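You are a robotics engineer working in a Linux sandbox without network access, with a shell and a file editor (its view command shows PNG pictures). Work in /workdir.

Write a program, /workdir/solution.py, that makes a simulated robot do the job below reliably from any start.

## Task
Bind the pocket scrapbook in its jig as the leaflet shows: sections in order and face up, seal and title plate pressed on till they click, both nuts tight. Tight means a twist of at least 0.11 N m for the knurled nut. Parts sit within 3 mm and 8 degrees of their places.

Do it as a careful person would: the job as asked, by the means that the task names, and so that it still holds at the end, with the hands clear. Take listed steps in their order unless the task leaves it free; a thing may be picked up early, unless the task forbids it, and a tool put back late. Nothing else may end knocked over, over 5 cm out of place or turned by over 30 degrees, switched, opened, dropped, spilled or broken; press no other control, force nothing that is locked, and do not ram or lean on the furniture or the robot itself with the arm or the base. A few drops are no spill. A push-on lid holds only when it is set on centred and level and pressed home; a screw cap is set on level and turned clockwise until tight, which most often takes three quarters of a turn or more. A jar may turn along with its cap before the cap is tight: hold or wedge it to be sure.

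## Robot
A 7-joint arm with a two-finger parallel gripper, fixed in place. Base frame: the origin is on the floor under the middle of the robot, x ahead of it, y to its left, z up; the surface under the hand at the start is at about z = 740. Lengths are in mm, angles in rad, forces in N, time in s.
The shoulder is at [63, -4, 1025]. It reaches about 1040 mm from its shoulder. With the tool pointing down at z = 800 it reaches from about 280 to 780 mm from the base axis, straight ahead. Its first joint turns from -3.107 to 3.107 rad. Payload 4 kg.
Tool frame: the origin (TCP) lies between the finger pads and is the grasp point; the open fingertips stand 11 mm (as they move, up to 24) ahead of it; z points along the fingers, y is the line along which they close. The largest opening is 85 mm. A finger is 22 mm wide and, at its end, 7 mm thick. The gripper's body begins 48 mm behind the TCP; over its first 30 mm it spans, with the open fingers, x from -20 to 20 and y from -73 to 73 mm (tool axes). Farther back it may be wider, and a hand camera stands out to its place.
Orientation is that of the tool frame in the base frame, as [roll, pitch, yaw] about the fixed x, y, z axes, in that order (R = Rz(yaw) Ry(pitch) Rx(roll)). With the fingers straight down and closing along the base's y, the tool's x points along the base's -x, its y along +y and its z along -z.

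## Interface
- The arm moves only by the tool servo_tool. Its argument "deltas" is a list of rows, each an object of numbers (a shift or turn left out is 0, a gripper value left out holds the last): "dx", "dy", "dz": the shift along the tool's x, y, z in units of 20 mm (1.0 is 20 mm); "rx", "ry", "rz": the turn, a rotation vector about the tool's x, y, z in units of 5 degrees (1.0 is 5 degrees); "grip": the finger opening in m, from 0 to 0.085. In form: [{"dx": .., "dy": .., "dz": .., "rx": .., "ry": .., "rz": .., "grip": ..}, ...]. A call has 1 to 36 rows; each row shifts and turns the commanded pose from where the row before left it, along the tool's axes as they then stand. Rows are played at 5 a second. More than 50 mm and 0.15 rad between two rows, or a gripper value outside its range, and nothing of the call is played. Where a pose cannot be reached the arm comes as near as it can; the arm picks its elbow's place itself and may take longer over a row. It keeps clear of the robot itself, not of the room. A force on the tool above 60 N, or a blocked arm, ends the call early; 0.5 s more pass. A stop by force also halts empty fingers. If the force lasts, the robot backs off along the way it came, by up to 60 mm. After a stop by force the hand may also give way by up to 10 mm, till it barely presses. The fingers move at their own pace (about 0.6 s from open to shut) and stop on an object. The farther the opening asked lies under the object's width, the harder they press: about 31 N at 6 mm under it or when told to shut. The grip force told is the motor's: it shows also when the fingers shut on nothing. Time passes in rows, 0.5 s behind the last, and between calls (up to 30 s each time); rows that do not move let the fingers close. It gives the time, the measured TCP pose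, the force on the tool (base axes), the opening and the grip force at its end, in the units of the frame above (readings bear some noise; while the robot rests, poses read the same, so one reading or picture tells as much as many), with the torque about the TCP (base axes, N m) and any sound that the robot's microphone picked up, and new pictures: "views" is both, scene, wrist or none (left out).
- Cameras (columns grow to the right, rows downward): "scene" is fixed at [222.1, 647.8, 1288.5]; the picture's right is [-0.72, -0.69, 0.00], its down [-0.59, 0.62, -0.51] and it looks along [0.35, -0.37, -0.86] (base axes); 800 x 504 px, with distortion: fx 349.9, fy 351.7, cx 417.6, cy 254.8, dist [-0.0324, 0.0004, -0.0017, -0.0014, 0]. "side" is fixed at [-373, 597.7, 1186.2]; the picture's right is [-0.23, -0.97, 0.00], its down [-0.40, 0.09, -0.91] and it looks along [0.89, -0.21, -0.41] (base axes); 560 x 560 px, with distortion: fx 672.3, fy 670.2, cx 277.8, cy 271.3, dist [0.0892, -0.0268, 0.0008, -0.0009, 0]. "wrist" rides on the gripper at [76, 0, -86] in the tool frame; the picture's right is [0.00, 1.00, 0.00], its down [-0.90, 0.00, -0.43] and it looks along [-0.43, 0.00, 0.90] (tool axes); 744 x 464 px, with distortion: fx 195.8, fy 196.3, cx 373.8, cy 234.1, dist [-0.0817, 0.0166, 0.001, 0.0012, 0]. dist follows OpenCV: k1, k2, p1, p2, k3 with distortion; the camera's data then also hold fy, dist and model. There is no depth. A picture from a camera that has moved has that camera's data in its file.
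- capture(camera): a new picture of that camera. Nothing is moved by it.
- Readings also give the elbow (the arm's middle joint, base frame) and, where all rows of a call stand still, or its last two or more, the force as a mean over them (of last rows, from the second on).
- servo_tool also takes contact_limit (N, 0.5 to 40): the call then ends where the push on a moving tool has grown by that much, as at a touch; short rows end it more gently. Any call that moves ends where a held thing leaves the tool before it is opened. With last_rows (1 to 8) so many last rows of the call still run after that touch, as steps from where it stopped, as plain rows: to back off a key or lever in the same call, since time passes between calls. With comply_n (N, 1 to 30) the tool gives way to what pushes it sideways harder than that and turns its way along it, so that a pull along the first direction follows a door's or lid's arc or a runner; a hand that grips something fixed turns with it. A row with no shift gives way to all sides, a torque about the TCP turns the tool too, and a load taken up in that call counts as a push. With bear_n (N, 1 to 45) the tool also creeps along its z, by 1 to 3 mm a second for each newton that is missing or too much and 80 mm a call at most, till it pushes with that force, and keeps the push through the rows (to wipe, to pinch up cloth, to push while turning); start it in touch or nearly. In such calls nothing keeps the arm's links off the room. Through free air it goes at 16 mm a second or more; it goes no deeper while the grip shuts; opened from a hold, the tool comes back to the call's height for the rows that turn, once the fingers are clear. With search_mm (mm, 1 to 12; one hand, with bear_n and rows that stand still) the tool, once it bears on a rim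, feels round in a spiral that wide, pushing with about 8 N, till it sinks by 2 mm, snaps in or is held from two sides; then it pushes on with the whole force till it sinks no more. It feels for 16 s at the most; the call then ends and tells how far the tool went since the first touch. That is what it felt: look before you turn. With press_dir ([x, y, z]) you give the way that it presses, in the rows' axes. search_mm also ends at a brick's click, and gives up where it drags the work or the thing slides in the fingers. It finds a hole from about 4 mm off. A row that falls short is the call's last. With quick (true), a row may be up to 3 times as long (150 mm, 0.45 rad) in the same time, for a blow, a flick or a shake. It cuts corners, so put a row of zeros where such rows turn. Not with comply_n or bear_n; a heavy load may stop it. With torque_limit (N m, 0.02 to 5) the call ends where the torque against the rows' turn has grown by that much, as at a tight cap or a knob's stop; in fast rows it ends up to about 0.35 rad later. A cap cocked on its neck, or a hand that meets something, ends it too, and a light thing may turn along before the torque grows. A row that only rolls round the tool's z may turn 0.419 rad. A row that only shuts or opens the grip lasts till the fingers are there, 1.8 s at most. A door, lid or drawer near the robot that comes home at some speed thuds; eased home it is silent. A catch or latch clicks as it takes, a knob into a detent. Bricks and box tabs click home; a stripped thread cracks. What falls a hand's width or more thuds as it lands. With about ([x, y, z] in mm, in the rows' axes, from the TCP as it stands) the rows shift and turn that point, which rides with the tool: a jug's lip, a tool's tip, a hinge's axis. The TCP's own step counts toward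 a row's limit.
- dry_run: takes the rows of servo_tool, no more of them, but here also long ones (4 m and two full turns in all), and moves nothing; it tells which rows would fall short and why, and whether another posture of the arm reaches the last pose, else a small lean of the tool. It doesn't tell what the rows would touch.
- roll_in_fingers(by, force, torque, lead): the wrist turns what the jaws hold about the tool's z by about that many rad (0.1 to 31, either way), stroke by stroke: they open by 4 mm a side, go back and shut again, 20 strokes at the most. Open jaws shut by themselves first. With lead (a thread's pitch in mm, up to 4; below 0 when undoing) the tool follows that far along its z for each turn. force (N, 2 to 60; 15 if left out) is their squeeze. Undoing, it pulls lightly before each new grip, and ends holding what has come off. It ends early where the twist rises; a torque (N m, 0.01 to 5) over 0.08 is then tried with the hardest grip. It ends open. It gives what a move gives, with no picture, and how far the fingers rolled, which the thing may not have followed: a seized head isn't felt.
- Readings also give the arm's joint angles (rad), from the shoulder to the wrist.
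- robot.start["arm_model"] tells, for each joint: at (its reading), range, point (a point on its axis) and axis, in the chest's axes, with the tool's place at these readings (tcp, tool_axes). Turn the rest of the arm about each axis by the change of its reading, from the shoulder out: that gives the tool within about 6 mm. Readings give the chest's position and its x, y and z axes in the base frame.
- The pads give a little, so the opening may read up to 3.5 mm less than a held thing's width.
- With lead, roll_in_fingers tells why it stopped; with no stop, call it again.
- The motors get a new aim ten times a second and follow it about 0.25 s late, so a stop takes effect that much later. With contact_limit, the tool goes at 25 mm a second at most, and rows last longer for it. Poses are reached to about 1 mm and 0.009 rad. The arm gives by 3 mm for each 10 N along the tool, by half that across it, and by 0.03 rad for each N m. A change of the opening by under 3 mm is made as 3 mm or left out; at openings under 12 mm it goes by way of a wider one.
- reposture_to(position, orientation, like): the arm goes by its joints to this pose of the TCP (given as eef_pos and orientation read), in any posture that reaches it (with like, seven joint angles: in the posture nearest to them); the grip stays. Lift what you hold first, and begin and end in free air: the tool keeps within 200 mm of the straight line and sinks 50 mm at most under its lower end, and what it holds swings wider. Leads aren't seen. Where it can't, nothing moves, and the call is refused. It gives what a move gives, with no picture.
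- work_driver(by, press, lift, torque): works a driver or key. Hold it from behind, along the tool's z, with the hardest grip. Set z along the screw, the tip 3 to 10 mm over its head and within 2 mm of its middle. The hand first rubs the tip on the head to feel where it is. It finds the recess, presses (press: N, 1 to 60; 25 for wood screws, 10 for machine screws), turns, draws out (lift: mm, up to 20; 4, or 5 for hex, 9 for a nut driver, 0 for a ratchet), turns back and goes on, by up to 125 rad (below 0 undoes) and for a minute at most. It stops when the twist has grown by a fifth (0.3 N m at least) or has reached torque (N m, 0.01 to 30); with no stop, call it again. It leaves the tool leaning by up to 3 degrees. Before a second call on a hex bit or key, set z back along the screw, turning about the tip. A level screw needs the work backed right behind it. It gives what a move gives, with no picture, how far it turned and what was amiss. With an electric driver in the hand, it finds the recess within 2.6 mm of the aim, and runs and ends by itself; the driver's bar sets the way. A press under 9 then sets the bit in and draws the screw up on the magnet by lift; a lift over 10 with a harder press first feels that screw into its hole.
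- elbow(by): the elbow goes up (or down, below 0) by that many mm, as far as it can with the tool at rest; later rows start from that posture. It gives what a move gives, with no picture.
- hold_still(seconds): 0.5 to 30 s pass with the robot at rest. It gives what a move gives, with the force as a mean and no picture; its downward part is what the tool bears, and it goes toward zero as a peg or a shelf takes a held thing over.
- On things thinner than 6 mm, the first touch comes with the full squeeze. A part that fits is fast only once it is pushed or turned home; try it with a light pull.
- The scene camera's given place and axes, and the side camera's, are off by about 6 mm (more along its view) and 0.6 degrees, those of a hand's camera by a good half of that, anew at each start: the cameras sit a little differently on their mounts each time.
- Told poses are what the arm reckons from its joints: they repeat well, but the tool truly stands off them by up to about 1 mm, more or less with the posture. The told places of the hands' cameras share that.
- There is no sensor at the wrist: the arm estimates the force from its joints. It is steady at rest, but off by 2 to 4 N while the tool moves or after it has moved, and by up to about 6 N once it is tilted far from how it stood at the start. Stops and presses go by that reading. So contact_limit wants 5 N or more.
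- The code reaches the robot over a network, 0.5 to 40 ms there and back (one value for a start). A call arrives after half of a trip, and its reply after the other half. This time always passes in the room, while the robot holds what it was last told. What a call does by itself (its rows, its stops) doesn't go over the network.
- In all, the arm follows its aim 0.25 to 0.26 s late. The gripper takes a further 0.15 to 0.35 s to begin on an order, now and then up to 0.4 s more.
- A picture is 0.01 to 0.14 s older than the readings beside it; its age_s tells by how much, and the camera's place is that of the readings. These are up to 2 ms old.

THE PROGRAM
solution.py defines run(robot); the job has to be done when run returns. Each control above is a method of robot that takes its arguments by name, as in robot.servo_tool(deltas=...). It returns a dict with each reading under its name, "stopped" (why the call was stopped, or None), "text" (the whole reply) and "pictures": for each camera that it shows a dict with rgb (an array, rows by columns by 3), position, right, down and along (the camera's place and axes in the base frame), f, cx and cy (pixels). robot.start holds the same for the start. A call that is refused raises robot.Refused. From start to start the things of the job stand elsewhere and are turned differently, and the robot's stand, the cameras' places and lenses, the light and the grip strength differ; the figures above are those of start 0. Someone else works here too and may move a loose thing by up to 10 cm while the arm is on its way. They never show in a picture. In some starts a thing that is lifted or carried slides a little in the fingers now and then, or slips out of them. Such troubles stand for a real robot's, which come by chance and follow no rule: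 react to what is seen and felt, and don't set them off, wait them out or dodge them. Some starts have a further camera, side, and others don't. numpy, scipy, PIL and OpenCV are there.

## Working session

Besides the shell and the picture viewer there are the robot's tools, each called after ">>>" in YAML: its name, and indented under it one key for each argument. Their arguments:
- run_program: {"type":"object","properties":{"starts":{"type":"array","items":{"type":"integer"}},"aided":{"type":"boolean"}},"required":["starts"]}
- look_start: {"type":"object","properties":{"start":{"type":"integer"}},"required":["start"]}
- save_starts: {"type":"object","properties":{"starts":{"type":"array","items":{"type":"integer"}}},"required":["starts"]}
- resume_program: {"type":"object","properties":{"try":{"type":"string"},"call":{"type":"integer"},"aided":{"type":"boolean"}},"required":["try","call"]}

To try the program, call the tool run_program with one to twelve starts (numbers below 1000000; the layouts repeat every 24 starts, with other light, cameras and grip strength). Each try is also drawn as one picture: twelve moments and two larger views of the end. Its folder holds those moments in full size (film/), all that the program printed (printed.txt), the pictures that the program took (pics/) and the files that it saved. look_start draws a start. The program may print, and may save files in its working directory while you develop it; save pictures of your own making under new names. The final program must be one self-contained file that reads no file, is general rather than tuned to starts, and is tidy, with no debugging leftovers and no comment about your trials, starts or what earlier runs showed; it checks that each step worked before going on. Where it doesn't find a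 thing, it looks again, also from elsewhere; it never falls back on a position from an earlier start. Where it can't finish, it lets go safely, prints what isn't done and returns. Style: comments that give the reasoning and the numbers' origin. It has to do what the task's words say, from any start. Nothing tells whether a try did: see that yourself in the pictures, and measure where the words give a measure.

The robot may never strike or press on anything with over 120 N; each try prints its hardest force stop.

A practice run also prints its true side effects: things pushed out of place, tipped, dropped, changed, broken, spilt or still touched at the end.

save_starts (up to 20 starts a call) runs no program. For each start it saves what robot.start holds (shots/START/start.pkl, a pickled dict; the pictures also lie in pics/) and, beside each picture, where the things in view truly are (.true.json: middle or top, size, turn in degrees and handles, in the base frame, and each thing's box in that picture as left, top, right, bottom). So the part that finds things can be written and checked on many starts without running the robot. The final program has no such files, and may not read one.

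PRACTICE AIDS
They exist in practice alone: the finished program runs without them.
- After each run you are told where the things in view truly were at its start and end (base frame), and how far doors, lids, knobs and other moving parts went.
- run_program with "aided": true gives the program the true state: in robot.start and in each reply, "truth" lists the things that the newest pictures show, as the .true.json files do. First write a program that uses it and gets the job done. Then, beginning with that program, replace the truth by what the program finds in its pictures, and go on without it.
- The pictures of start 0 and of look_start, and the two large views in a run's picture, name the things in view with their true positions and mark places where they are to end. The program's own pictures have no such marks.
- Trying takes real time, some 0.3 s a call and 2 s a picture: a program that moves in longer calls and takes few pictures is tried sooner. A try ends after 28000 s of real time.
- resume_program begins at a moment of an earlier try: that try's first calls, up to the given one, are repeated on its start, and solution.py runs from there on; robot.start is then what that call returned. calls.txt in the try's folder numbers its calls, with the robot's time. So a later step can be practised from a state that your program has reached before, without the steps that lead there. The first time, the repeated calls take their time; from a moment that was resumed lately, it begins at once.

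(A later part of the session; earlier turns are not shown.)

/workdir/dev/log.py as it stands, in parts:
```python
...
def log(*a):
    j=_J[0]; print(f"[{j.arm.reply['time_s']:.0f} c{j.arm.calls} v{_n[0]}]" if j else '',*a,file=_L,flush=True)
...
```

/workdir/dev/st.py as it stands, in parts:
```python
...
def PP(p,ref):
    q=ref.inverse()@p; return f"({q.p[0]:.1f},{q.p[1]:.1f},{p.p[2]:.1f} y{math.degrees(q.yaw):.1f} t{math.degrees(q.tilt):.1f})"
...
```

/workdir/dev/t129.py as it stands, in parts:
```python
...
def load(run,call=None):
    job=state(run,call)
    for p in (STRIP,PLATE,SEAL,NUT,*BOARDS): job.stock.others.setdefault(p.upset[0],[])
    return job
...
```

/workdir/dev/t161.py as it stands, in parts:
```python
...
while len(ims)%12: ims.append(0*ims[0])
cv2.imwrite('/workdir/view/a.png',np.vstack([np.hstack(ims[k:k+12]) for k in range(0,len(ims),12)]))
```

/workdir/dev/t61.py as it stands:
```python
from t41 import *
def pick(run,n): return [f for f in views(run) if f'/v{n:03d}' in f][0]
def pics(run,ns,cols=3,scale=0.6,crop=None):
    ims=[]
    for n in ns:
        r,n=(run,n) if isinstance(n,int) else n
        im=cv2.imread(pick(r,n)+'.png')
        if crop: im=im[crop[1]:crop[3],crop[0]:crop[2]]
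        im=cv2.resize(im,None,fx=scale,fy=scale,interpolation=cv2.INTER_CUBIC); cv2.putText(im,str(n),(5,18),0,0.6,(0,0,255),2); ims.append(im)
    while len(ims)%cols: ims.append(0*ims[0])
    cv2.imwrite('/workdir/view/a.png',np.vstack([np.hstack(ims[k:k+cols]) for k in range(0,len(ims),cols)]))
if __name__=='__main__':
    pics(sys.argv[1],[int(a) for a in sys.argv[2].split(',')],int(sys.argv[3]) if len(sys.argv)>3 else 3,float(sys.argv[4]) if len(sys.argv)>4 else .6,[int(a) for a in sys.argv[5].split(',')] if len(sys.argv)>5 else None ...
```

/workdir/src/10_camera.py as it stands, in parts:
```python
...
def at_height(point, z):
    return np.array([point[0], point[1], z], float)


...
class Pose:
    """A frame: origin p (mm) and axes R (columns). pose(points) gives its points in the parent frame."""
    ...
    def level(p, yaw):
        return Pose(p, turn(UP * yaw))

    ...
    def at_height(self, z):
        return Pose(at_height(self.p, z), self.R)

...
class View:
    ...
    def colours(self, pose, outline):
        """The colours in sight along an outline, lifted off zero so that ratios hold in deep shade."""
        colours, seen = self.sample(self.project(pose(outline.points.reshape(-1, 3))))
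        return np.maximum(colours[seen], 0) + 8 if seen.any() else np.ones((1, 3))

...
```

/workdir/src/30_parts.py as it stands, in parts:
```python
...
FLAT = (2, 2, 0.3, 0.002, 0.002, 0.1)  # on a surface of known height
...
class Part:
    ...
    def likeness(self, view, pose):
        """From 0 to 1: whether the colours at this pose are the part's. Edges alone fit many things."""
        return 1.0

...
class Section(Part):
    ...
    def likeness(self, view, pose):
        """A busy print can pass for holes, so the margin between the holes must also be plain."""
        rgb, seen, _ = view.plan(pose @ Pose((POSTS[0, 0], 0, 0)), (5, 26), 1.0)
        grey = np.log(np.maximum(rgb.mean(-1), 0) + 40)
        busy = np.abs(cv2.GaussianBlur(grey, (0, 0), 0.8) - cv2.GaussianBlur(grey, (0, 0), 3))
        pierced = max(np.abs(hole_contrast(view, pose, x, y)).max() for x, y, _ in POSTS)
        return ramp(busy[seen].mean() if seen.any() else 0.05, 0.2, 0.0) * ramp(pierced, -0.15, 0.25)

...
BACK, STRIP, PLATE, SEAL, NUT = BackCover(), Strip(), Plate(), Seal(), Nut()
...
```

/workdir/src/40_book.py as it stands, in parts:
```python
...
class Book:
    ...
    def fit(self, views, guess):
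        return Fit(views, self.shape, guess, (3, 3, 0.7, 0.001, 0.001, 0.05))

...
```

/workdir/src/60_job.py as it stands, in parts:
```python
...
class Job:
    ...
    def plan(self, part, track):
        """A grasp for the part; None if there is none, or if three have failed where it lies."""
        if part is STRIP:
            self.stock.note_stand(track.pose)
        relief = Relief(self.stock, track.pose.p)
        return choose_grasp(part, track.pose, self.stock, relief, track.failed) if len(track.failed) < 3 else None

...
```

```bash
cd /workdir; sed -n 450,890p src/60_job.py
```

```text
        yield from sorted(others, key=lambda end: 400 * end.tilt + level_gap(end.p, SHOULDER) / 4)

    def wipe_for(self, part, pose, end, opening, relief):
        """The tool's pose with the fingertips on the part, from where they can draw it to end; None if there is none."""
        way = at_height(end.p - pose.p, 0)
        # Pressed near its high edge, a leaning part would take along what it leans on.
        spots = [-unit(pose.R[2] * (1, 1, 0))] * (pose.tilt > 0.04) + [np.zeros(3), unit(way) @ pose.R]
        spots += [heading(angle) for angle in 2 * half_turn(45)] * part.small
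        yaws = [bearing(pose.p - SHOULDER), *(pose.yaw + 2 * half_turn(45))]  # in a gap, the fingers line up with it
        for yaw, spot, degrees in itertools.product(yaws, spots, range(0, 51, 10)):
            spot, R = 0.6 * spot * (*part.half, 0), downward(yaw) @ turn((0, math.radians(degrees), 0))
            start = Pose(pose(spot) - R @ (-FINGER_HALF * (degrees > 0), 0, fingertip(opening)), R)
            shifts = [50 * UP, end(spot) - pose(spot), *np.linspace(0, way, round(np.linalg.norm(way) / 12) + 1)]
            tools = [start.shifted(shift) for shift in shifts]
            if all(map(in_reach, tools)) and crowding(tools[:3], opening, pose(spot), self.stock, 5) < 20:
                hand = np.vstack([tool(hand_points(opening)) for tool in tools])
                # A touch from the side is enough to tip the book, so the hand keeps 5 mm off it.
                if (relief.depth(hand) < (1.5 if part.small else 10)
                        and np.all(self.book.height_at(hand, 5) <= np.maximum(hand[:, 2], JIG_TOP + BRACKET_HEIGHT))):
                    return start
        return None

    def drag(self, part, track):
        """Draws a part that no grasp gets at to where one does, by fingertips pressed on its face."""
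        arm, stock, pose = self.arm, self.stock, track.pose
        opening, relief = 20 if min(part.half) > 20 else 0, Relief(stock, pose.p)
        on_book = part.small and self.book.height_at(pose.p)  # the light book would slide along
        for end in () if on_book else self.drag_ends(part, pose, relief):
            if start := self.wipe_for(part, pose, end, opening, relief):
                way = at_height(end.p - pose.p, 0)
                self.dragged.append((pose, way))
                self.travel(start.shifted(50 * UP), grip=opening)
                # Fingers that stop much higher than the part was seen have met something else.
                if arm.feel(start.shifted(-12 * UP), step=4) and self.short_of(start) < (4 if part.small else 10):
                    arm.wipe(way, 9.0)
                arm.rise(30)
                stock.forget(part, track)
                stock.last_seen, self.searched = end, []
                return
        track.strikes += 1
        track.failed.clear()

    # ------------------------------------------------------------ keeping track of the book

    def placing_poses(self, part):
        """Poses over the book with the hand turned as it is when it sets this part."""
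        book = self.book.pose
        return [Pose(at_height(book.p, OVER_POSTS + 20), book.R @ downward(side)) for side in part.sides]

    def view_book(self, part):
        """Looks at the book from two sides. With the hand turned as it is for the part, the arm's errors cancel."""
        arm, poses = self.arm, self.placing_poses(part)
        if any(alike(arm.aim.at_height(pose.p[2]), pose, 45, 0.6) for pose in poses) and arm.opening > 20:
            arm.move(arm.aim.at_height(poses[0].p[2]), step=20)
        else:
            self.travel(min(poses, key=lambda pose: abs(stance(pose)[0])), grip=70)
        first = arm.look()
        aside = min((arm.aim.R[:, 1], -arm.aim.R[:, 1]), key=lambda way: way @ self.book.pose.R @ (1, 1, 0))
        arm.move(arm.aim.shifted(45 * aside - 30 * arm.aim.R[:, 0]))
        self.book_views = [first, arm.look()]
        return self.book_views

    def measure_book(self, part):
        """Makes sure of the book's pose, and that it lies between the brackets."""
        book = self.book
        for _ in range(2):
            if not any(alike(view.tool, pose, 45, 0.6) for view in self.book_views for pose in self.placing_poses(part)):
                self.view_book(part)
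            fit = book.fit(self.book_views, book.pose)
            if book.bears_out(fit):
                book.stand_at(fit.pose)
                break
            self.refind_book()
        # With one end of the jig hidden, a bracket can pass for the plate's edge, so a look from the side has to agree.
        if book.layers and book.left_jig(views := self.book_views or self.view_book(part)):
            if jig := book.left_jig(views + self.view_book(BACK)):
                self.reseat_book(jig)
                raise Setback("the book has left its jig")

    def reseat_book(self, jig):
        """Lifts the book back between the brackets. The fingers go down beside it till they hold the back cover."""
        arm, book, width = self.arm, self.book, 2 * BACK.half[0]
        holds = [Pose(fingertip(width) * UP, downward(side)) for side in Section.sides]
        hold = min(holds, key=lambda hold: abs(stance(book.pose @ hold)[0]))
        self.travel((book.pose @ hold).shifted(POST_HEIGHT * UP), grip=72)
        arm.feel((book.pose @ hold).shifted(-12 * UP), step=5)
        # They stop on the jig or on a bracket, and reach farther as they shut.
        height = self.short_of(book.pose @ hold) + fingertip(width) - fingertip(72)
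        if height > BRACKET_HEIGHT + 2:
            raise Setback("the fingers don't get round the book")
        hold = hold.shifted((height + 0.5) * UP)
        arm.move(book.pose @ hold)
        arm.grip(width - 10)
        clear = BRACKET_HEIGHT + 7  # without the nuts, the back cover sags on its posts
        for nudge in NUDGES:
            seated = jig.shifted(0.7 * jig.R @ nudge) @ hold
            arm.move(arm.aim.at_height(seated.p[2] + clear + 3), step=4)
            arm.settle(seated.shifted(clear * UP))
            if arm.feel(seated.shifted(-11 * UP), step=2) and self.short_of(seated) < 2.8:
                break
        arm.grip(72)
        book.stand_at(jig)

    def past_load(self, view):
        return view.without((self.arm.pose @ self.held)(self.grasp.part.corners())) if self.grasp else view

    def refind_book(self):
        """Looks for the book from high up and from two sides. True if someone has moved it."""
        arm, book = self.arm, self.book
        before, R = book.pose, arm.aim.R if self.grasp else downward(book.pose.yaw + math.pi / 2)
        self.book_views = []
        for height in (OVER_POSTS + 55, OVER_POSTS + 55, OVER_POSTS + 130):
            arm.move(arm.aim.at_height(height))
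            expected, views = book.pose, []
            for side in (-50, 50):
                arm.move(Pose(at_height(expected.p + R @ (-85, side, 0), height), R))
                views.append(self.past_load(arm.look()))
            fit = book.search(views)
            if fit.support > 0.5:
                book.stand_at(fit.pose)
                if level_gap(fit.pose.p, expected.p) < 15:
                    return not alike(book.pose, before, 3, 0.04)
        raise Setback("the book is not in sight")

    def book_is_there(self, view):
        """Whether a picture past the held part shows the book where it was. If not, the hand goes to look for it."""
        fit = self.book.fit([self.past_load(view)], self.book.pose)
        if not self.wary or fit.shown < 0.15 or self.book.bears_out(fit):
            return True
        self.arm.rise(12, step=6)
        self.wary = self.refind_book()
        return False

    # ------------------------------------------------------------ building the book

    def offer(self, part, height, nudge=(0, 0, 0)):
        """Holds the part this high over its seat, lined up with it; returns the tool's pose at the seat."""
        arm, book = self.arm, self.book

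        def seated():
            return self.tool_for(book.seat(part).shifted(book.pose.R @ nudge).spun(self.spin))

        if not self.grasp:
            self.measure_book(part)
            self.fetch(part)
            self.wary, way = True, at_height(seated().p - arm.aim.p, 0)
            if np.linalg.norm(way) > GATE:
                gate = seated().shifted(-GATE * unit(way))
                self.carry(gate.at_height(self.lowest(gate)))
            self.book_is_there(arm.look())
        for _ in range(3):
            self.fetch(part)
            tool = seated().shifted(height * UP)
            self.carry(tool.at_height(max(tool.p[2] + 3, min(self.lowest(tool), tool.p[2] + 8))))
            view = arm.look()
            self.check_hold(view)
            if self.book_is_there(view):
                arm.settle(seated().shifted(height * UP))
                return seated()
        raise Setback("the book doesn't stay in its place")

    def short_of(self, seated):
        return self.arm.pose.p[2] - seated.p[2]

    def lay_back_cover(self):
        arm, book = self.arm, self.book
        for nudge in NUDGES:
            seated = self.offer(BACK, BRACKET_HEIGHT + 3, 0.7 * np.array(nudge))
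            if arm.feel(seated.shifted(-6 * UP), step=2) and self.short_of(seated) < 2.8:
                break
            arm.rise(12)
        else:
            raise Setback("the back cover doesn't go between the brackets")
        self.let_go()
        fit = BACK.fit(self.view_book(BACK), book.seat(BACK), ASKEW)
        # On a bracket's top one side would lie 5 mm high, a tilt of 0.045 at the least.
        if fit.quality < BACK.least or not alike(fit.pose, book.seat(BACK), 2.5, 0.025):
            self.stock.put(BACK, self.track, fit.pose)
            raise Setback("the back cover doesn't lie between the brackets")
        book.layers.append(BACK)
        book.stand_at(fit.pose)

    def slide_on(self, part):
        arm, free = self.arm, POST_HEIGHT - self.book.top
        for nudge in NUDGES:
            seated = self.offer(part, free + 3, nudge)
            # A board that misses one post only turns between the fingers, and too lightly to be felt.
            if arm.feel(seated.shifted((free - 6) * UP), step=2) or self.check_hold(view := arm.look()):
                arm.rise(12, step=6)
                self.check_hold(arm.look())
            elif self.book_is_there(view):
                break
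        else:
            raise Setback(f"the {part.name} doesn't go onto the posts")
        # The fingertips reach under the part, so it slides the last few mm by itself.
        tips = seated(hand_points(round(arm.opening)))[:, 2].min()
        arm.feel(seated.shifted(max(JIG_TOP + self.book.top + 1 - tips, 0) * UP), step=5)
        self.let_go()

    def lies_home(self, part):
        """Whether a board lies flat in the book. One that has stuck on the posts is pushed down."""
        book = self.book
        for _ in range(3):
            views, seat = self.view_book(part), book.seat(part)
            fit = part.on_book(views, seat)
            if fit.support < 0.4 or not book.on_posts(part, fit.pose):
                return False
            if alike(fit.pose, seat, 2.2, 0.05):
                return True
            # The pictures show it stuck, or leave it open whether this is the board beneath.
            height = self.push_down(book.pose((POSTS[0, 0] + 3, 0, book.top + part.thick)), [10])
            if height < 2:
                return height > -0.7 * part.thick
        return False

    def fell_home(self, part):
        """Whether a board that left the fingers over the posts has gone down on them, and not beside them."""
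        book, stock, last = self.book, self.stock, self.stock.last_seen
        if self.grasp or not last or not book.on_posts(part, last):
            return False
        for track in stock.note(self.look_closely(last.p), part, last.p, 130, self.rests(part)):
            if book.on_posts(part, track.pose):
                stock.forget(part, track)
            elif track.quality > 0.68 and stock.likeliest(part) == (part, track):
                return False
        return self.lies_home(part)

    def thread(self, part):
        """Gets a board or the strip onto the posts and down."""
        if not self.fell_home(part):
            self.slide_on(part)
            self.stock.last_seen = self.book.seat(part)
            if not self.lies_home(part):
                self.refind_book()
                raise Setback(f"the {part.name} doesn't lie flat in the book")
        self.book.layers.append(part)

    def touch(self, point):
        """Comes down on a point of the book with shut fingers; returns how much higher they meet it."""
        arm, self.book_views = self.arm, []
        tool = Pose(point + fingertip(0) * UP, downward(bearing(arm.aim.R[:, 0])))
        self.travel(tool.at_height(OVER_POSTS + fingertip(0)), grip=0)
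        arm.feel(tool.shifted(-4 * UP), step=3)
        return self.short_of(tool)

    def push_down(self, point, forces):
        """Presses on a point of the book, harder and harder until a click is heard. Returns what touch does."""
        height = self.touch(point)
        for force in forces:
            if not self.arm.clicked:
                self.arm.bear(force)
        self.arm.rise(15)
        return height

    def look_at_seal(self):
        """The pose of the seal in its frame. With the fingers hanging beside the book, the camera gets near it."""
        seat, R = self.book.seat(SEAL), downward(self.book.pose.yaw + math.pi / 2)
        self.travel(Pose(seat.p + 60 * UP - R @ CAMERA_ON_HAND, R), grip=50)
        view = self.arm.look()
        if SEAL.likeness(view, seat) < 0.5:
            raise Setback("the seal doesn't lie face up in its frame")
        return SEAL.close_up(view, seat)

    def align_seal(self, grasp):
        """Takes the seal again where it lies askew, and turns it by strokes that keep the fingers off the posts."""
        arm, seat = self.arm, self.book.seat(SEAL)
        for _ in range(4):
            pose = self.look_at_seal()
            error = wrap(pose.yaw - seat.yaw)
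            if abs(error) < math.radians(4.5) and level_gap(pose.p, seat.p) < 2.2:
                return
            strokes = math.ceil(abs(error) / math.radians(55)) or 1
            for point in [pose.p] + [seat.p] * (strokes - 1):
                # Higher than before, so that the jaws close on the seal and not on the frame.
                start, end = (grasp.over(Pose.level(p, seat.yaw + way * error / strokes / 2), 3)
                              for p, way in ((point, 1), (seat.p, -1)))
                self.travel(start.shifted(12 * UP), grip=grasp.opening)
                arm.feel(start)
                arm.grip(SEAL.width - 10)
                arm.rise(4)
                arm.settle(end.shifted(4 * UP))
                arm.feel(end, step=2)
                arm.grip(grasp.opening)
        raise Setback("the seal doesn't stay upright in its frame")

    def press_on(self, part):
        """The fingers can't follow an emblem into its frame, so they set it there and then press on its top."""
        arm, book = self.arm, self.book
        for _ in range(3):
            seated = self.offer(part, 6)
            arm.clicked = False
            if arm.feel(seated.shifted(-12 * UP), step=2):
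                break
            arm.rise(26)
        else:
            raise Setback(f"the {part.name} doesn't meet the front cover")
        grasp = self.grasp
        self.let_go()
        self.stock.last_seen = book.seat(part)
        if part is SEAL:
            self.align_seal(grasp)
        self.push_down(book.seat(part).p, (12, 24, 33))  # a push fit takes 30 N at the most
        if not arm.clicked:
            raise Setback(f"the {part.name} doesn't click")
        arm.clicked = False
        book.emblems.append(part)

    def set_nut(self):
        """Sets a nut on the next post, where it drops 5 mm over the cone before its thread takes.

        Once it has dropped it must not be lifted, for it would take the light book along. So the post's tip is first
        felt with the nut's face: that height tells a drop, however the nut sits in the fingers.
        """
        arm, free = self.arm, POST_HEIGHT - self.book.top
        seated = self.offer(NUT, free + 8)
        aside = seated.shifted(seated.R @ (0, 5.3, 0))
        arm.move(aside.shifted((free + 8) * UP))
        if not arm.feel(aside, step=2) or self.short_of(seated) < free - 3.5:
            raise Setback("the nut meets no post")
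        tip = seated.at_height(arm.pose.p[2])
        for nudge in NUT_NUDGES:
            tool = tip.shifted(tip.R @ nudge)
            arm.move(arm.aim.at_height(tip.p[2] + 3))
            arm.settle(tool.shifted(3 * UP))
            if arm.feel(tool.shifted(-free * UP), step=2):
                arm.bear(8)
            if self.short_of(tip) < -8:  # both ends look alike, but wrong way up it slides right down the post
                arm.move(arm.aim.at_height(tip.p[2] + 5), step=3)
                self.set_right()
                raise Setback("the nut's thread doesn't take")
            if self.short_of(tip) < -2.5:
                self.stock.last_seen = arm.pose @ self.held
                self.let_go()
                return
        raise Setback("the nut doesn't go onto its post")

    def round_post(self, point):
        """The tool's pose for turning a nut. The fingers sweep over the seal, which stands 4 mm over the strip."""
        height = JIG_TOP + self.book.top + 7 + fingertip(NUT.width)
        # A stroke turns the hand clockwise by 2.4 rad. Near the last joint's end the hand would wander and tip the book.
        return Pose(at_height(point, height), downward(bearing(point - SHOULDER) + 1.0))

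    def nut_is_on(self):
        """Whether the nut that was last seen over the next post is on it. The jaws tell by its width."""
        arm, last, post = self.arm, self.stock.last_seen, self.book.seat(NUT).p
        if self.grasp or not last or level_gap(last.p, post) > 4:
            return False
        self.push_down(post, [8])
        self.travel(self.round_post(post).shifted(25 * UP), grip=30)
        arm.feel(self.round_post(post), step=5)
        arm.grip(NUT.width - 4)
        found = arm.opening > NUT.width - 2.5
        arm.grip(26)
        return found

    def screw_on_nut(self):
        arm, book, stock = self.arm, self.book, self.stock
        if not self.nut_is_on():
            self.set_nut()
        post, felt = book.seat(NUT).p, stock.last_seen.p
        for _ in range(7):  # it takes six turns
            tool = self.round_post((post + felt) / 2)
            arm.move(arm.aim.at_height(tool.p[2] + 15), step=8)
            arm.raise_elbow()
            arm.move(tool.shifted(15 * UP))
            arm.settle(tool)
            arm.roll(by=10, lead=NUT_PITCH, torque=NUT_TORQUE)
            felt, stopped = arm.pose.p, arm.stopped
            arm.grip(26)  # a stiff nut can leave the jaws shut
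            if stopped:
                break
        slipped_at = re.search(r"at about ([\d.]+) N m", stopped)
        twist = NUT_TORQUE if "torque asked" in stopped else float(slipped_at[1]) if slipped_at else 0.0
        if twist < 1.2 * TIGHT or self.touch(post) > 2.5:
            raise Setback("the nut isn't tight")
        arm.rise(15)
        book.nuts.append(POSTS[len(book.nuts)])
        stock.disturbed.discard(NUT)

    # ------------------------------------------------------------ setbacks

    def recover(self):
        """After a setback: notes where a lost part went, lifts the hand clear, and sets down what it holds."""
        arm, strained, self.book_views = self.arm, self.arm.strained or self.arm.flipped(), []
        if self.grasp and (not self.holding() or "left the tool" in arm.stopped):
            self.stock.last_seen, self.grasp = arm.pose @ self.held, None
        if not self.grasp and arm.reply["grip_force"] > 3:  # jaws that have shut on a post would lift the book
            arm.grip(arm.opening + 10)
        with contextlib.suppress(Setback):
            clear = self.lowest(arm.aim) if self.grasp else OVER_POSTS + fingertip(0)
            arm.feel(arm.aim.at_height(max(clear, arm.aim.p[2])), step=5)
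            if strained:
                arm.move(arm.aim.at_height(SHOULDER[2] - 40))
        if strained or arm.strained:
            arm.straighten()
        if self.grasp:
            self.set_aside()

    def attempt(self, step, *arguments):
        """Tries a step until it works. Returns None then, and otherwise what stood in its way."""
        patience = 12
        while patience > 0:
            try:
                step(*arguments)
                self.stock.last_seen = None
                return None
            except Exception as setback:  # a call that is refused, or a fit with no solution, is one too
                reason = str(setback)
                patience -= 4 if isinstance(setback, Missing) else 1
            for _ in range(3):
                    self.recover()
                    break
        return reason

    def withdraw(self):
        """Lets go of what the hand may still hold, once that rests on something, and lifts the hand clear."""
        with contextlib.suppress(Setback):
            if self.grasp:
                self.arm.feel(self.arm.aim.at_height(TABLE), step=5)
                self.let_go()
        with contextlib.suppress(Setback):
            self.arm.move(self.arm.aim.at_height(max(self.arm.aim.p[2], OVER_POSTS + 100)))


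def run(robot):
    job = Job(robot)
    steps = [("finding the jig", job.find_jig), ("back cover", job.lay_back_cover),
             ("telling the sections apart", job.survey_boards),
             *((board.name, job.thread, board) for board in BOARDS),
             ("title plate", job.press_on, PLATE), ("seal", job.press_on, SEAL), ("brass strip", job.thread, STRIP),
             ("first nut", job.screw_on_nut), ("second nut", job.screw_on_nut),
             ("making sure that the book is in its jig", job.measure_book, NUT)]
    trouble = None
    while steps and not (trouble := job.attempt(*steps[0][1:])):
        steps.pop(0)
    job.withdraw()
    print(f"Stopped, as {trouble}. Not done: {', '.join(step[0] for step in steps)}." if steps else "The scrapbook is bound.")
```

```bash
cd /workdir; cat dev/log.py; cat dev/st.py; cat dev/t129.py; ls runs/074_start295 | grep -v '^v' | head -50; grep -n "" runs/074_start295/log.txt | tail -120 | cut -c1-220
```

```text
# ---- dev logging
import json,os,sys,time,traceback
np.set_printoptions(precision=2,suppress=True,linewidth=200)
_n=[0]; _J=[None]; _L=open('log.txt','w')
def log(*a):
    j=_J[0]; print(f"[{j.arm.reply['time_s']:.0f} c{j.arm.calls} v{_n[0]}]" if j else '',*a,file=_L,flush=True)
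def save(view,tag,arm=None):
    f=f'v{_n[0]:03d}_{tag}'; _n[0]+=1
    cv2.imwrite(f+'.png',view.rgb[...,::-1].astype(np.uint8),[cv2.IMWRITE_PNG_COMPRESSION,1])
    R=view.told.R
    d=dict(position=view.told.p.tolist(),right=R[:,0].tolist(),down=R[:,1].tolist(),along=R[:,2].tolist(),f=view.focal[0],fy=view.focal[1],cx=view.middle[0],cy=view.middle[1],dist=view.dist.tolist(),opening=view.opening)
    d.update(eef=view.tool.p.tolist(),ori=Rotation.from_matrix(view.tool.R).as_euler('xyz').tolist(),mount=list(map(float,arm.mount)))
    json.dump(d,open(f+'.json','w')); view.name=f; return view
def P(p,ref=None):
    if ref is None and _J[0].book: ref=_J[0].stock.layout if _J[0].stock else _J[0].book.pose
    q=ref.inverse()@p if ref else p
    return f"({q.p[0]:.1f},{q.p[1]:.1f},{p.p[2]:.1f} y{math.degrees(q.yaw):.1f} t{math.degrees(q.tilt):.1f})"
def hook(cls,name,after=None,before=None):
    old=getattr(cls,name) if cls else globals()[name]
    def new(*a,**k):
        if before: before(*a,**k)
        r=old(*a,**k)
        if after: after(r,*a,**k)
        return r
    if cls: setattr(cls,name,new)
    else: globals()[name]=new
Arm.calls=-1
def _read(r,self,reply):
    self.calls+=1
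    if self.stopped and 'as much as was asked' not in self.stopped: log('STOP',self.stopped[:110],P(self.pose),reply['force'],self.opening)
    if 'heard' in reply.get('text',''): log('HEARD',[l for l in reply['text'].splitlines() if 'heard' in l],reply['force'])
hook(Arm,'read',_read)
def _look(r,self):
    self.calls+=1; f=sys._getframe(2)
    while f.f_code.co_name in('look_from','look_closely','new'): f=f.f_back
    save(r,f.f_code.co_name,self)
hook(Arm,'look',_look)
def _init(r,self,robot): _J[0]=self
hook(Job,'__init__',_init)
hook(Job,'calibrate',lambda r,self,*a:log('cal',r,self.book.pose.p,round(math.degrees(self.book.pose.yaw),2),self.arm.mount*[1,1,1,57.3,57.3,57.3]))
CAP=[70]; _n0=[0]
class TooLong(BaseException): pass
import pickle
_PARTS={p.name:p for p in [v for v in list(globals().values()) if isinstance(v,Part)]+BOARDS+[f for q in (STRIP,PLATE,SEAL,NUT,*BOARDS) for f in q.upset]}
class _Pk(pickle.Pickler):
    def persistent_id(self,o): return 'C:'+o.__name__ if isinstance(o,type) and globals().get(o.__name__) is o else o.name if isinstance(o,Part) else 'ROBOT' if o is _J[0].arm.robot else 'REPLY' if o is _J[0].arm.reply else 'VIEWS' if o is _J[0].book_views else None
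def _dump(job):
    with open(f'state{job.arm.calls}.pkl','wb') as f: _Pk(f).dump(job)
def _load(path,robot):
    class U(pickle.Unpickler):
        def persistent_load(self,n): return globals()[n[2:]] if n[:2]=='C:' else robot if n=='ROBOT' else robot.start if n=='REPLY' else [] if n=='VIEWS' else _PARTS[n]
    return U(open(path,'rb')).load()
def _at(self,step,*a):
    try: _dump(self)
    except Exception as e: log('nodump',e)
    _n0[0]=_n[0]; log('==',step.__name__,*[getattr(x,'name',x) for x in a],f'cpu {time.process_time():.0f}')
def _loud(f):
    @functools.wraps(f)
    def g(*a,**k):
        try: return f(*a,**k)
        except (Setback,_J[0].arm.robot.Refused): raise
        except Exception: log('EXCEPTION',traceback.format_exc()); print('EXCEPTION caught'); raise
    return g
_att=Job.attempt
Job.attempt=lambda self,step,*a:_att(self,_loud(step),*a)
Job.recover=_loud(Job.recover)
hook(Job,'attempt',before=_at)
def _cap(self):
    if _n[0]-_n0[0]>CAP[0]: _n0[0]=_n[0]; raise TooLong()
hook(Arm,'look',before=_cap)
def _ci(r,self,part):
    t,g=r; log(' grasp',part.name,P(t.pose),'side',round(math.degrees(g.side)),'lean',np.degrees(stance(g.tool)[1][:2]).round(),'roll',round(math.degrees(stance(g.over(t.pose))[0])),'cover',round(g.cover,1),'open',g.opening,'at',g.over(Pose((0,0,0)))((0,0,fingertip(g.width)))[:2].round(),'doubt',round(t.doubt(part),1))
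hook(Job,'close_in',_ci)
_D=open('data.jsonl','w')
def rec(kind,view,part,pose,**k):
    print(json.dumps(dict(kind=kind,view=view.name,part=part.name,p=pose.p.tolist(),R=pose.R.tolist(),table=_J[0].stock.table.tolist(),**k)),file=_D,flush=True)
def _me(r,part,views,guess):
    log('  locate q',round(r.quality,2),P(r.pose),'from',P(guess))
    for v in views: rec('measure',v,part,r.pose,q=r.quality)
hook(Part,'locate',_me)
def _note(r,self,view,part,centre,half,rests):
    for t in r: rec('note',view,part,t.pose,q=t.quality)
    if part not in BOARDS or self.last_seen: log('  note',part.name,[(P(t.pose),round(float(t.quality),2)) for t in r])
hook(Stock,'note',_note)
def _sb(r,self):
    for b in BOARDS:
        t=self.stock.named(b).get(b)
        log('  ',b.name,*((P(t.pose),'q',round(t.quality,2),'doubt',round(t.doubt(b),1),'next',round(min(t.doubt(o) for o in BOARDS if o is not b),1),'rival',round(min(o.doubt(b) for o in self.stock.boards if o is not t),1)) if t else ('NONE',)))
    nm=self.stock.named(BOARDS[0]).values(); log('   tracks',len(self.stock.boards),'bare',len(self.stock.bare),'false',[(P(t.pose),round(float(t.quality),2),round(min(t.doubt(b) for b in BOARDS))) for t in self.stock.boards if t not in nm])
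hook(Job,'survey_boards',_sb)
hook(Stock,'unclear',lambda r,self:r and log('  unclear',[P(t.pose) for t in r]))
_F=[]
hook(Part,'in_jaws',lambda r,part,view,pose,side,pads:_F.__setitem__(slice(None),[view,r]))
hook(Part,'fit',lambda r,part,views,guess,sigma,*a:(tuple(sigma[:4]) in (JUST_GRIPPED[:4],UNMOVED[:4])) and _S.__setitem__(0,r))
_S=[None]
def _ch(r,self,view,first=False):
    d=self.grasp.tool@self.held; e=self.grasp.tool@self.seen
    log('  hold' if not r else '  hold MOVED',d.p,np.degrees(turn_vector(d.R)),*(('seen',e.p) if self.grasp.part.small else ()),'sup',round(_S[0].support,2),round(_F[1].support,2),'op',self.arm.opening)
    rec('held',_F[0],self.grasp.part,self.arm.pose@self.seen,q=_S[0].quality)
hook(Job,'check_hold',_ch)
hook(Book,'search',lambda r,self,views:log('  search',P(r.pose),round(r.support,2),round(r.shown,2)))
def _bf(r,self,views,guess):
    d=guess.inverse()@r.pose; log('  bookfit'+' WEAK'*(not self.bears_out(r)),len(views),d.p[:2],round(math.degrees(d.yaw),1),'sup',round(r.support,2),'shown',round(r.shown,2))
hook(Book,'fit',_bf)
def _ob(r,part,views,seat):
    d=seat.inverse()@r.pose; log('  on_book',d.p,np.degrees(turn_vector(d.R)),'sup',round(r.support,2),'q',round(r.quality,2))
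hook(Part,'on_book',_ob)
def _feel(r,self,goal,**k):
    if r or sys._getframe(2).f_code.co_name not in('reach_down','recover'): log('  feel',sys._getframe(2).f_code.co_name,r,'above goal',round(self.pose.p[2]-goal.p[2],1),'side',(self.pose.p-goal.p)[:2],'F',self.reply['force'])
hook(Arm,'feel',_feel)
hook(Arm,'bear',lambda r,self,force,**k:log('  bear',force,P(self.pose),self.reply['force'],self.clicked,*([self.reply['text'].splitlines()[:3]] if k else [])))
hook(Arm,'roll',lambda r,self,**k:log('  roll',P(self.pose),self.reply['ft_torque'],'op',self.opening,'sw',round(self.swivel(),2),'j7',self.reply['joint angles'][6],[l for l in self.reply['text'].splitlines() if any(w in l for w in('rolled','stroke','stopped'))]))
hook(Job,'set_aside',lambda r,self:log(' SET ASIDE at',P(self.track.pose)))
hook(Job,'drag',before=lambda self,part,track:log(' DRAG',part.name,P(track.pose)))
hook(Job,'set_right',before=lambda self:log(' SET RIGHT'))
hook(Job,'roomy_place',lambda r,self,*a:log('  roomy',P(r),'tool',P(self.tool_for(r)),np.degrees(stance(self.tool_for(r))[0]).round()))
hook(Arm,'wipe',lambda r,self,way,force:log('  wiped',way,P(self.pose),self.reply['force']))
hook(Arm,'grip',lambda r,self,opening:sys._getframe(2).f_code.co_name=='grip_on' and log('  grip',round(opening),self.opening,self.reply['force']))
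hook(Job,'refind_book',before=lambda *a:log(' REFIND BOOK'))
hook(Job,'touch',lambda r,self,point:log(' TOUCH',round(r,1)))
hook(Job,'reach_down',lambda r,self,track,grasp:(not r or grasp.part.small or grasp.cover<6) and log('  reach_down',r,P(track.pose),'over goal',round(track.pose.local(self.arm.pose.p)[2]-grasp.tool.p[2],1)))
hook(Job,'offer',lambda r,self,part,height,nudge=(0,0,0):(any(nudge) or part.small) and log('  offer',nudge,P(self.arm.pose),'goal',P(r)))
hook(Job,'recover',before=lambda self:log(' recover',type(sys.exc_info()[1]).__name__,P(self.arm.pose),self.arm.opening))
hook(Arm,'straighten',lambda r,self,*a:log('  straighten swivel',round(self.swivel(),2)))
hook(Job,'nut_is_on',lambda r,self:r and log('  NUT IS ON'))
hook(Arm,'raise_elbow',before=lambda self:abs(self.swivel())>.35 and log('  elbow',round(self.swivel(),2)))
hook(Job,'look_at_seal',lambda r,self:log('  SEAL close-up',P(r,self.book.seat(SEAL))))
_oi=Setback.__init__
def _si(self,m): log('SETBACK',m); _oi(self,m)
Setback.__init__=_si
_run=run
def run(robot):
    for name in ('servo_tool','roll_in_fingers','capture'):
        def wrapped(_f=getattr(robot,name),**k):
            try: return _f(**k)
            except robot.Refused as e: log('REFUSED',e); raise
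        try: setattr(robot,name,wrapped)
        except Exception: pass
    try: _run(robot)
    except TooLong: log('TOO LONG'); print('too long')
    except Exception: log(traceback.format_exc()); print('EXCEPTION')
    log('END',f'cpu {time.process_time():.0f}')
hook(Book,'left_jig',lambda r,self,views:r and log('  LEFT JIG',len(views),P(r),'book',P(self.pose)))
hook(Job,'reseat_book',lambda r,self,jig:log('  RESEATED',P(self.arm.pose)))
from t61 import *
import pickle
_PARTS={p.name:p for p in [v for v in list(globals().values()) if isinstance(v,Part)]+BOARDS+[f for q in (STRIP,PLATE,SEAL,NUT,*BOARDS) for f in q.upset]}
G=globals()
def state(run,call=None):
    fs=sorted(glob.glob(f'/workdir/runs/{run}/state*.pkl'),key=lambda f:int(f.split('state')[-1][:-4]))
    f=[f for f in fs if call is None or int(f.split('state')[-1][:-4])<=call][-1]
    class U(pickle.Unpickler):
        def persistent_load(self,n): return G[n[2:]] if n[:2]=='C:' else None if n in('ROBOT','REPLY') else [] if n=='VIEWS' else _PARTS[n]
    return U(open(f,'rb')).load()
def PP(p,ref):
    q=ref.inverse()@p; return f"({q.p[0]:.1f},{q.p[1]:.1f},{p.p[2]:.1f} y{math.degrees(q.yaw):.1f} t{math.degrees(q.tilt):.1f})"
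def overlay(job,v,z=743,half=(400,230),step=0.6,at=(0,0)):
    lay=job.stock.layout; c=(lay@Pose((*at,0))).at_height(z); rgb,_,_=v.plan(c,half,step); im=np.ascontiguousarray(rgb[::-1,:,::-1].clip(0,255).astype(np.uint8))
    def px(p): q=c.local(p); return (int(round((q[0]+half[0])/step)),int(round((half[1]-q[1])/step)))
    for pose,h in job.stock.blocks(np.zeros(3)):
        if abs(pose.p[2]-z)<1:
            pts=[px(pose((a*h[0],b*h[1],0))) for a,b in((1,1),(1,-1),(-1,-1),(-1,1))]; cv2.polylines(im,[np.array(pts)],True,(255,0,0),1)
    return im
from st import *
def load(run,call=None):
    job=state(run,call)
    for p in (STRIP,PLATE,SEAL,NUT,*BOARDS): job.stock.others.setdefault(p.upset[0],[])
    return job
def scan(run,call,part,ns,half=270,rests=(TABLE,RAILS),forms=None):
    job=load(run,call); job.stock.last_seen=job.stock.layout
    for n in ns:
        v=lv(pick(run,n),None)
        for form in forms or (part,*part.upset):
            job.stock.others[form]=[]; t=time.time()
            r=job.stock.note(v,form,v.camera.p,half,rests)
            if r: print(n,form.name,[(PP(t.pose,job.stock.layout),round(float(t.quality),2)) for t in r],f'{time.time()-t:.1f}s',flush=True)
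if __name__=='__main__':
    scan('035_start223',441,STRIP,[155,156,157,158,159,160,173,174,175,176,177,178,179,180],forms=STRIP.upset)
    scan('034_start213',488,PLATE,[165,166,167,170,172,173,174,175,176,177,178])
calls.txt
data.jsonl
film
film.png
log.txt
pics
printed.txt
solution.py
state0.pkl
state112.pkl
state138.pkl
state163.pkl
state17.pkl
state185.pkl
state233.pkl
state257.pkl
state279.pkl
state307.pkl
state330.pkl
state355.pkl
state378.pkl
state46.pkl
state82.pkl
199:[516 c392 v133]   grip 8 18.0 [1.1, 1.7, 0.2]
200:[516 c393 v134]   hold MOVED [ 0.22  0.   -0.07] [-0.09 -0.   -0.11] seen [-1.56  0.    0.12] sup 0.76 0.56 op 18.0
201:[519 c395 v134] STOP stopped in row 5: the held thing left the tool; the commanded pose is now the measured one (38.4,-138.6,787.8 y-0.7 t0.1) [0.5, 2.5, -1.3] 7.1
202:[519 c395 v134] SETBACK stopped in row 5: the held thing left the tool; the commanded pose is now the measured one
203:[519 c395 v134]  recover NoneType (38.4,-138.6,787.8 y-0.7 t0.1) 7.1
204:[526 c400 v136]   bookfit 2 [-0.2  -0.03] 0.1 sup 0.72 shown 0.93
205:[531 c402 v137]   note title plate []
206:[531 c402 v137]   note overturned title plate []
207:[535 c404 v138]   note title plate []
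208:[535 c404 v138]   note overturned title plate [('(32.5,-123.9,755.9 y-0.8 t0.0)', 0.96)]
209:[542 c406 v139]   note overturned title plate []
210:[549 c408 v140]   note overturned title plate []
211:[551 c410 v141]   note overturned title plate []
212:[551 c410 v141]   elbow -0.41
213:[557 c413 v142]   note title plate []
214:[557 c413 v142]   note overturned title plate []
215:[561 c415 v143]   note title plate []
216:[561 c415 v143]   note overturned title plate [('(36.3,-120.8,745.0 y-0.5 t0.0)', 0.98)]
217:[568 c417 v144]   note title plate []
218:[568 c417 v144]   note overturned title plate []
219:[575 c419 v145]   note title plate []
220:[575 c419 v145]   note overturned title plate [('(47.2,-117.2,756.0 y-0.9 t0.0)', 0.92)]
221:[584 c421 v146]   note overturned title plate []
222:[590 c423 v147]   note overturned title plate []
223:[592 c425 v148]   note overturned title plate []
224:[597 c427 v149]   note title plate []
225:[597 c427 v149]   note overturned title plate [('(36.3,-120.8,745.0 y-0.5 t0.0)', 0.98)]
226:[604 c429 v150]   note title plate []
227:[604 c429 v150]   note overturned title plate [('(36.3,-120.8,745.0 y-0.5 t0.0)', 0.98)]
228:[612 c431 v151]   note title plate []
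229:[612 c431 v151]   note overturned title plate []
230:[618 c433 v152]   note title plate []
231:[618 c433 v152]   note overturned title plate []
232:[625 c435 v153]   note title plate []
233:[625 c435 v153]   note overturned title plate []
234:[632 c437 v154]   note title plate []
235:[632 c437 v154]   note overturned title plate []
236:[636 c439 v155]   note title plate []
237:[636 c439 v155]   note overturned title plate []
238:[640 c441 v156]   note title plate []
239:[640 c441 v156]   note overturned title plate [('(36.3,-120.8,745.0 y-0.5 t0.0)', 0.98)]
240:[645 c443 v157]   note title plate []
241:[645 c443 v157]   note overturned title plate []
242:[649 c445 v158]   note title plate []
243:[649 c445 v158]   note overturned title plate [('(36.3,-120.8,745.0 y-0.5 t0.0)', 0.98)]
244:[654 c447 v159]   note title plate []
245:[654 c447 v159]   note overturned title plate []
246:[658 c449 v160]   note title plate []
247:[658 c449 v160]   note overturned title plate []
248:[662 c451 v161]   note title plate []
249:[662 c451 v161]   note overturned title plate [('(47.2,-117.2,756.0 y-0.9 t0.0)', 0.92)]
250:[666 c453 v162]   note title plate []
251:[666 c453 v162]   note overturned title plate [('(36.3,-120.8,745.0 y-0.5 t0.0)', 0.98)]
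252:[670 c455 v163]   note title plate []
253:[670 c455 v163]   note overturned title plate [('(37.1,-121.7,745.0 y-1.0 t0.0)', 0.99)]
254:[674 c457 v164]   note title plate []
255:[674 c457 v164]   note overturned title plate []
256:[678 c459 v165]   note title plate []
257:[678 c459 v165]   note overturned title plate []
258:[682 c461 v166]   note title plate []
259:[682 c461 v166]   note overturned title plate []
260:[686 c463 v167]   note title plate []
261:[686 c463 v167]   note overturned title plate []
262:[690 c465 v168]   note title plate []
263:[690 c465 v168]   note overturned title plate []
264:[694 c467 v169]   note title plate []
265:[694 c467 v169]   note overturned title plate []
266:[699 c469 v170]   note title plate []
267:[699 c469 v170]   note overturned title plate []
268:[704 c471 v171]   note title plate []
269:[704 c471 v171]   note overturned title plate [('(47.2,-117.2,756.0 y-0.9 t0.0)', 0.92)]
270:[704 c471 v171] SETBACK the title plate is not in sight
271:[704 c471 v171]  recover NoneType (206.1,-54.0,863.4 y90.0 t0.2) 0.0
272:[714 c477 v173]   bookfit 2 [-0.03  0.2 ] -0.1 sup 0.69 shown 0.93
273:[719 c479 v174]   note title plate []
274:[719 c479 v174]   note overturned title plate []
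275:[723 c481 v175]   note title plate []
276:[723 c481 v175]   note overturned title plate [('(32.7,-123.7,755.9 y-1.0 t0.0)', 0.96)]
277:[730 c483 v176]   note overturned title plate []
278:[737 c485 v177]   note overturned title plate []
279:[739 c487 v178]   note overturned title plate []
280:[739 c487 v178]   elbow -0.48
281:[744 c490 v179]   note title plate []
282:[744 c490 v179]   note overturned title plate []
283:[749 c492 v180]   note title plate []
284:[749 c492 v180]   note overturned title plate [('(36.1,-120.9,745.0 y-0.6 t0.0)', 0.97)]
285:[755 c494 v181]   note title plate []
286:[755 c494 v181]   note overturned title plate []
287:[762 c496 v182]   note title plate []
288:[762 c496 v182]   note overturned title plate [('(47.3,-117.4,756.0 y1.3 t0.0)', 0.91)]
289:[771 c498 v183]   note overturned title plate []
290:[778 c500 v184]   note overturned title plate []
291:[780 c502 v185]   note overturned title plate []
292:[785 c504 v186]   note title plate []
293:[785 c504 v186]   note overturned title plate [('(35.8,-121.2,745.0 y0.2 t0.0)', 0.98)]
294:[791 c506 v187]   note title plate []
295:[791 c506 v187]   note overturned title plate [('(35.8,-121.2,745.0 y0.2 t0.0)', 0.98)]
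296:[798 c508 v188]   note title plate []
297:[798 c508 v188]   note overturned title plate []
298:[805 c510 v189]   note title plate []
299:[805 c510 v189]   note overturned title plate [('(-539.8,143.7,756.0 y72.8 t0.0)', 0.57)]
300:[815 c512 v190]   note overturned title plate [('(-546.3,209.0,756.0 y83.3 t0.0)', 0.57)]
301:[815 c512 v190]   elbow -0.8
302:[824 c515 v191]   note overturned title plate [('(-552.5,144.1,756.0 y73.4 t0.0)', 0.59)]
303:[830 c517 v192]   note overturned title plate []
304:[832 c519 v193]   note overturned title plate []
305:[834 c521 v194]   note overturned title plate []
306:[834 c521 v194]   elbow -0.7
307:[843 c525 v195]   note overturned title plate [('(-552.5,144.1,756.0 y73.4 t0.0)', 0.59)]
308:[843 c525 v195] SETBACK found no way to take the title plate
309:[843 c525 v195]  recover NoneType (-554.4,140.3,857.0 y83.3 t6.1) 22.8
310:[850 c530 v197]   bookfit 2 [ 0.2  -0.23] 0.2 sup 0.69 shown 0.93
311:[854 c532 v198]   note title plate []
312:[854 c532 v198]   note overturned title plate []
313:[861 c534 v199]   note title plate []
314:[861 c534 v199]   note overturned title plate []
315:[865 c536 v200]   note title plate []
316:[865 c536 v200]   note overturned title plate []
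317:[869 c537 v200] TOO LONG
318:[869 c537 v200] END cpu 204
```

```bash
cd /workdir/dev; cat > t140.py <<'E'
from t129 import *
run='074_start295'; job=load(run,378); lay=job.stock.layout
form=PLATE.upset[0]
true=lay@Pose.level((36.3,-120.8,0),math.radians(-.5)); true=true.at_height(745)
ims=[]
for n in list(range(136,162)):
    v=lv(pick(run,n),None)
    f=form.fit([v],true,FLAT)
    rgb = cv2.GaussianBlur(v.plan(true, np.multiply(form.half, 0.7), 1.0)[0].clip(0) + 8, (0, 0), 0.7)
    grey = np.log(rgb.mean(-1)); rough = np.abs(grey - cv2.GaussianBlur(grey, (0, 0), 2)).max()
    face=rgb.reshape(-1,3); beyond=v.colours(true,form.outline(3))
    print(n,'sup',round(f.support,2),'shown',round(f.shown,2),'like',round(form.likeness(v,true),2),round(form.likeness(v,f.pose),2),'rough',round(rough,2),'face',np.median(face,0).round(),'blue',np.percentile(face[:,2]/face[:,0],40).round(2),'round',np.percentile(beyond[:,2]/beyond[:,0],6).round(2),'g/r',np.median(face[:,1]/face[:,0]).round(2),PP(f.pose,lay),'dist',np.linalg.norm(v.camera.p-true.p).round())
    im=v.plan(true,(30,24),0.3)[0][::-1,:,::-1].clip(0,255).astype(np.uint8).copy(); cv2.putText(im,str(n),(3,14),0,0.5,(0,255,0),1); ims.append(im)
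while len(ims)%7: ims.append(ims[0]*0)
cv2.imwrite('/workdir/view/a.png',np.vstack([np.hstack(ims[i:i+7]) for i in range(0,len(ims),7)]))
E
python t140.py
```

```text
136 sup 0.93 shown 1.0 like 0.0 0.0 rough 0.01 face [260. 262. 262.] blue 1.01 round 0.71 g/r 1.01 (37.0,-120.4,744.9 y-1.3 t0.0) dist 210.0
137 sup 0.82 shown 1.0 like 1.0 1.0 rough 0.02 face [256. 261. 171.] blue 0.63 round 0.92 g/r 1.01 (36.3,-121.5,745.0 y-1.0 t0.0) dist 220.0
138 sup 0.86 shown 1.0 like 0.69 0.74 rough 0.2 face [64. 42. 15.] blue 0.23 round 0.82 g/r 0.68 (37.1,-121.0,744.9 y-0.4 t0.0) dist 197.0
139 sup 0.92 shown 1.0 like 0.0 0.0 rough 0.29 face [262. 260. 170.] blue 0.55 round 0.51 g/r 0.99 (35.9,-121.0,744.9 y-0.5 t0.0) dist 197.0
140 sup 0.89 shown 1.0 like 0.18 0.12 rough 0.27 face [49. 33. 13.] blue 0.25 round 0.81 g/r 0.67 (36.2,-120.8,745.0 y-0.4 t0.0) dist 193.0
141 sup 0.98 shown 1.0 like 0.0 0.0 rough 0.02 face [262. 262. 261.] blue 1.0 round 0.89 g/r 1.0 (36.9,-120.7,745.0 y-0.5 t0.0) dist 219.0
142 sup 0.98 shown 1.0 like 1.0 1.0 rough 0.08 face [150. 115.  44.] blue 0.28 round 0.76 g/r 0.76 (36.3,-120.8,745.0 y-0.5 t0.0) dist 261.0
143 sup 0.0 shown 0.0 like 0.0 0.0 rough 0.5 face [25. 25. 22.] blue 0.86 round 1.0 g/r 0.97 (36.3,-120.8,745.0 y-0.5 t0.0) dist 351.0
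144 sup 0.91 shown 1.0 like 1.0 1.0 rough 0.03 face [174. 136.  55.] blue 0.31 round 0.49 g/r 0.78 (37.2,-120.4,745.0 y-1.4 t0.0) dist 333.0
145 sup 0.88 shown 1.0 like 0.76 0.62 rough 0.19 face [56. 38. 14.] blue 0.24 round 0.78 g/r 0.68 (37.4,-121.0,744.9 y0.4 t0.0) dist 198.0
146 sup 0.88 shown 1.0 like 0.0 0.0 rough 0.41 face [262. 261. 226.] blue 0.72 round 0.76 g/r 1.0 (36.5,-121.1,744.8 y-1.1 t0.0) dist 197.0
147 sup 0.88 shown 1.0 like 0.0 0.13 rough 0.31 face [84. 59. 19.] blue 0.25 round 0.83 g/r 0.69 (36.3,-121.3,744.9 y-0.3 t0.0) dist 191.0
148 sup 0.98 shown 1.0 like 1.0 1.0 rough 0.02 face [173. 137.  56.] blue 0.32 round 0.74 g/r 0.8 (36.0,-120.8,745.0 y-0.7 t0.0) dist 331.0
149 sup 0.96 shown 1.0 like 1.0 1.0 rough 0.04 face [103.  75.  26.] blue 0.25 round 0.5 g/r 0.72 (36.6,-120.8,745.0 y-0.4 t0.0) dist 358.0
150 sup 0.89 shown 1.0 like 1.0 0.8 rough 0.03 face [145. 110.  41.] blue 0.28 round 0.75 g/r 0.76 (37.7,-121.6,745.1 y-2.4 t0.0) dist 421.0
151 sup 0.87 shown 1.0 like 1.0 1.0 rough 0.08 face [114.  85.  32.] blue 0.29 round 0.82 g/r 0.75 (38.3,-122.1,745.1 y-1.3 t0.0) dist 470.0
152 sup 0.94 shown 1.0 like 1.0 1.0 rough 0.09 face [130.  98.  37.] blue 0.28 round 0.81 g/r 0.75 (37.6,-121.1,745.0 y-0.5 t0.0) dist 496.0
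153 sup 0.92 shown 0.48 like 0.15 0.0 rough 0.12 face [133. 100.  40.] blue 0.3 round 0.32 g/r 0.75 (38.2,-121.4,745.1 y-1.1 t0.0) dist 427.0
154 sup 0.94 shown 1.0 like 1.0 0.76 rough 0.03 face [143. 108.  39.] blue 0.27 round 0.75 g/r 0.75 (37.6,-121.1,745.1 y0.3 t0.0) dist 315.0
155 sup 0.8 shown 1.0 like 1.0 1.0 rough 0.02 face [215. 173.  74.] blue 0.34 round 0.94 g/r 0.8 (36.8,-120.3,744.9 y-0.9 t0.0) dist 229.0
156 sup 0.96 shown 1.0 like 0.0 0.0 rough 0.01 face [262. 262. 262.] blue 1.0 round 0.78 g/r 1.0 (36.6,-120.4,745.0 y-0.4 t0.0) dist 208.0
157 sup 0.75 shown 1.0 like 1.0 1.0 rough 0.02 face [225. 180.  78.] blue 0.35 round 0.59 g/r 0.8 (37.4,-121.0,744.9 y-0.3 t0.0) dist 266.0
158 sup 0.97 shown 1.0 like 0.0 0.28 rough 0.03 face [153. 117.  46.] blue 0.3 round 0.26 g/r 0.77 (37.6,-120.3,745.0 y0.3 t0.0) dist 333.0
159 sup 0.94 shown 1.0 like 0.27 1.0 rough 0.03 face [162. 124.  49.] blue 0.3 round 0.34 g/r 0.77 (37.0,-120.3,745.0 y-1.1 t0.0) dist 308.0
160 sup 0.9 shown 1.0 like 1.0 1.0 rough 0.02 face [173. 136.  56.] blue 0.32 round 0.78 g/r 0.79 (36.4,-119.9,745.0 y-0.3 t0.0) dist 294.0
161 sup 0.92 shown 0.78 like 1.0 1.0 rough 0.09 face [147. 112.  42.] blue 0.28 round 0.86 g/r 0.76 (36.1,-121.1,745.0 y-0.3 t0.0) dist 242.0
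```

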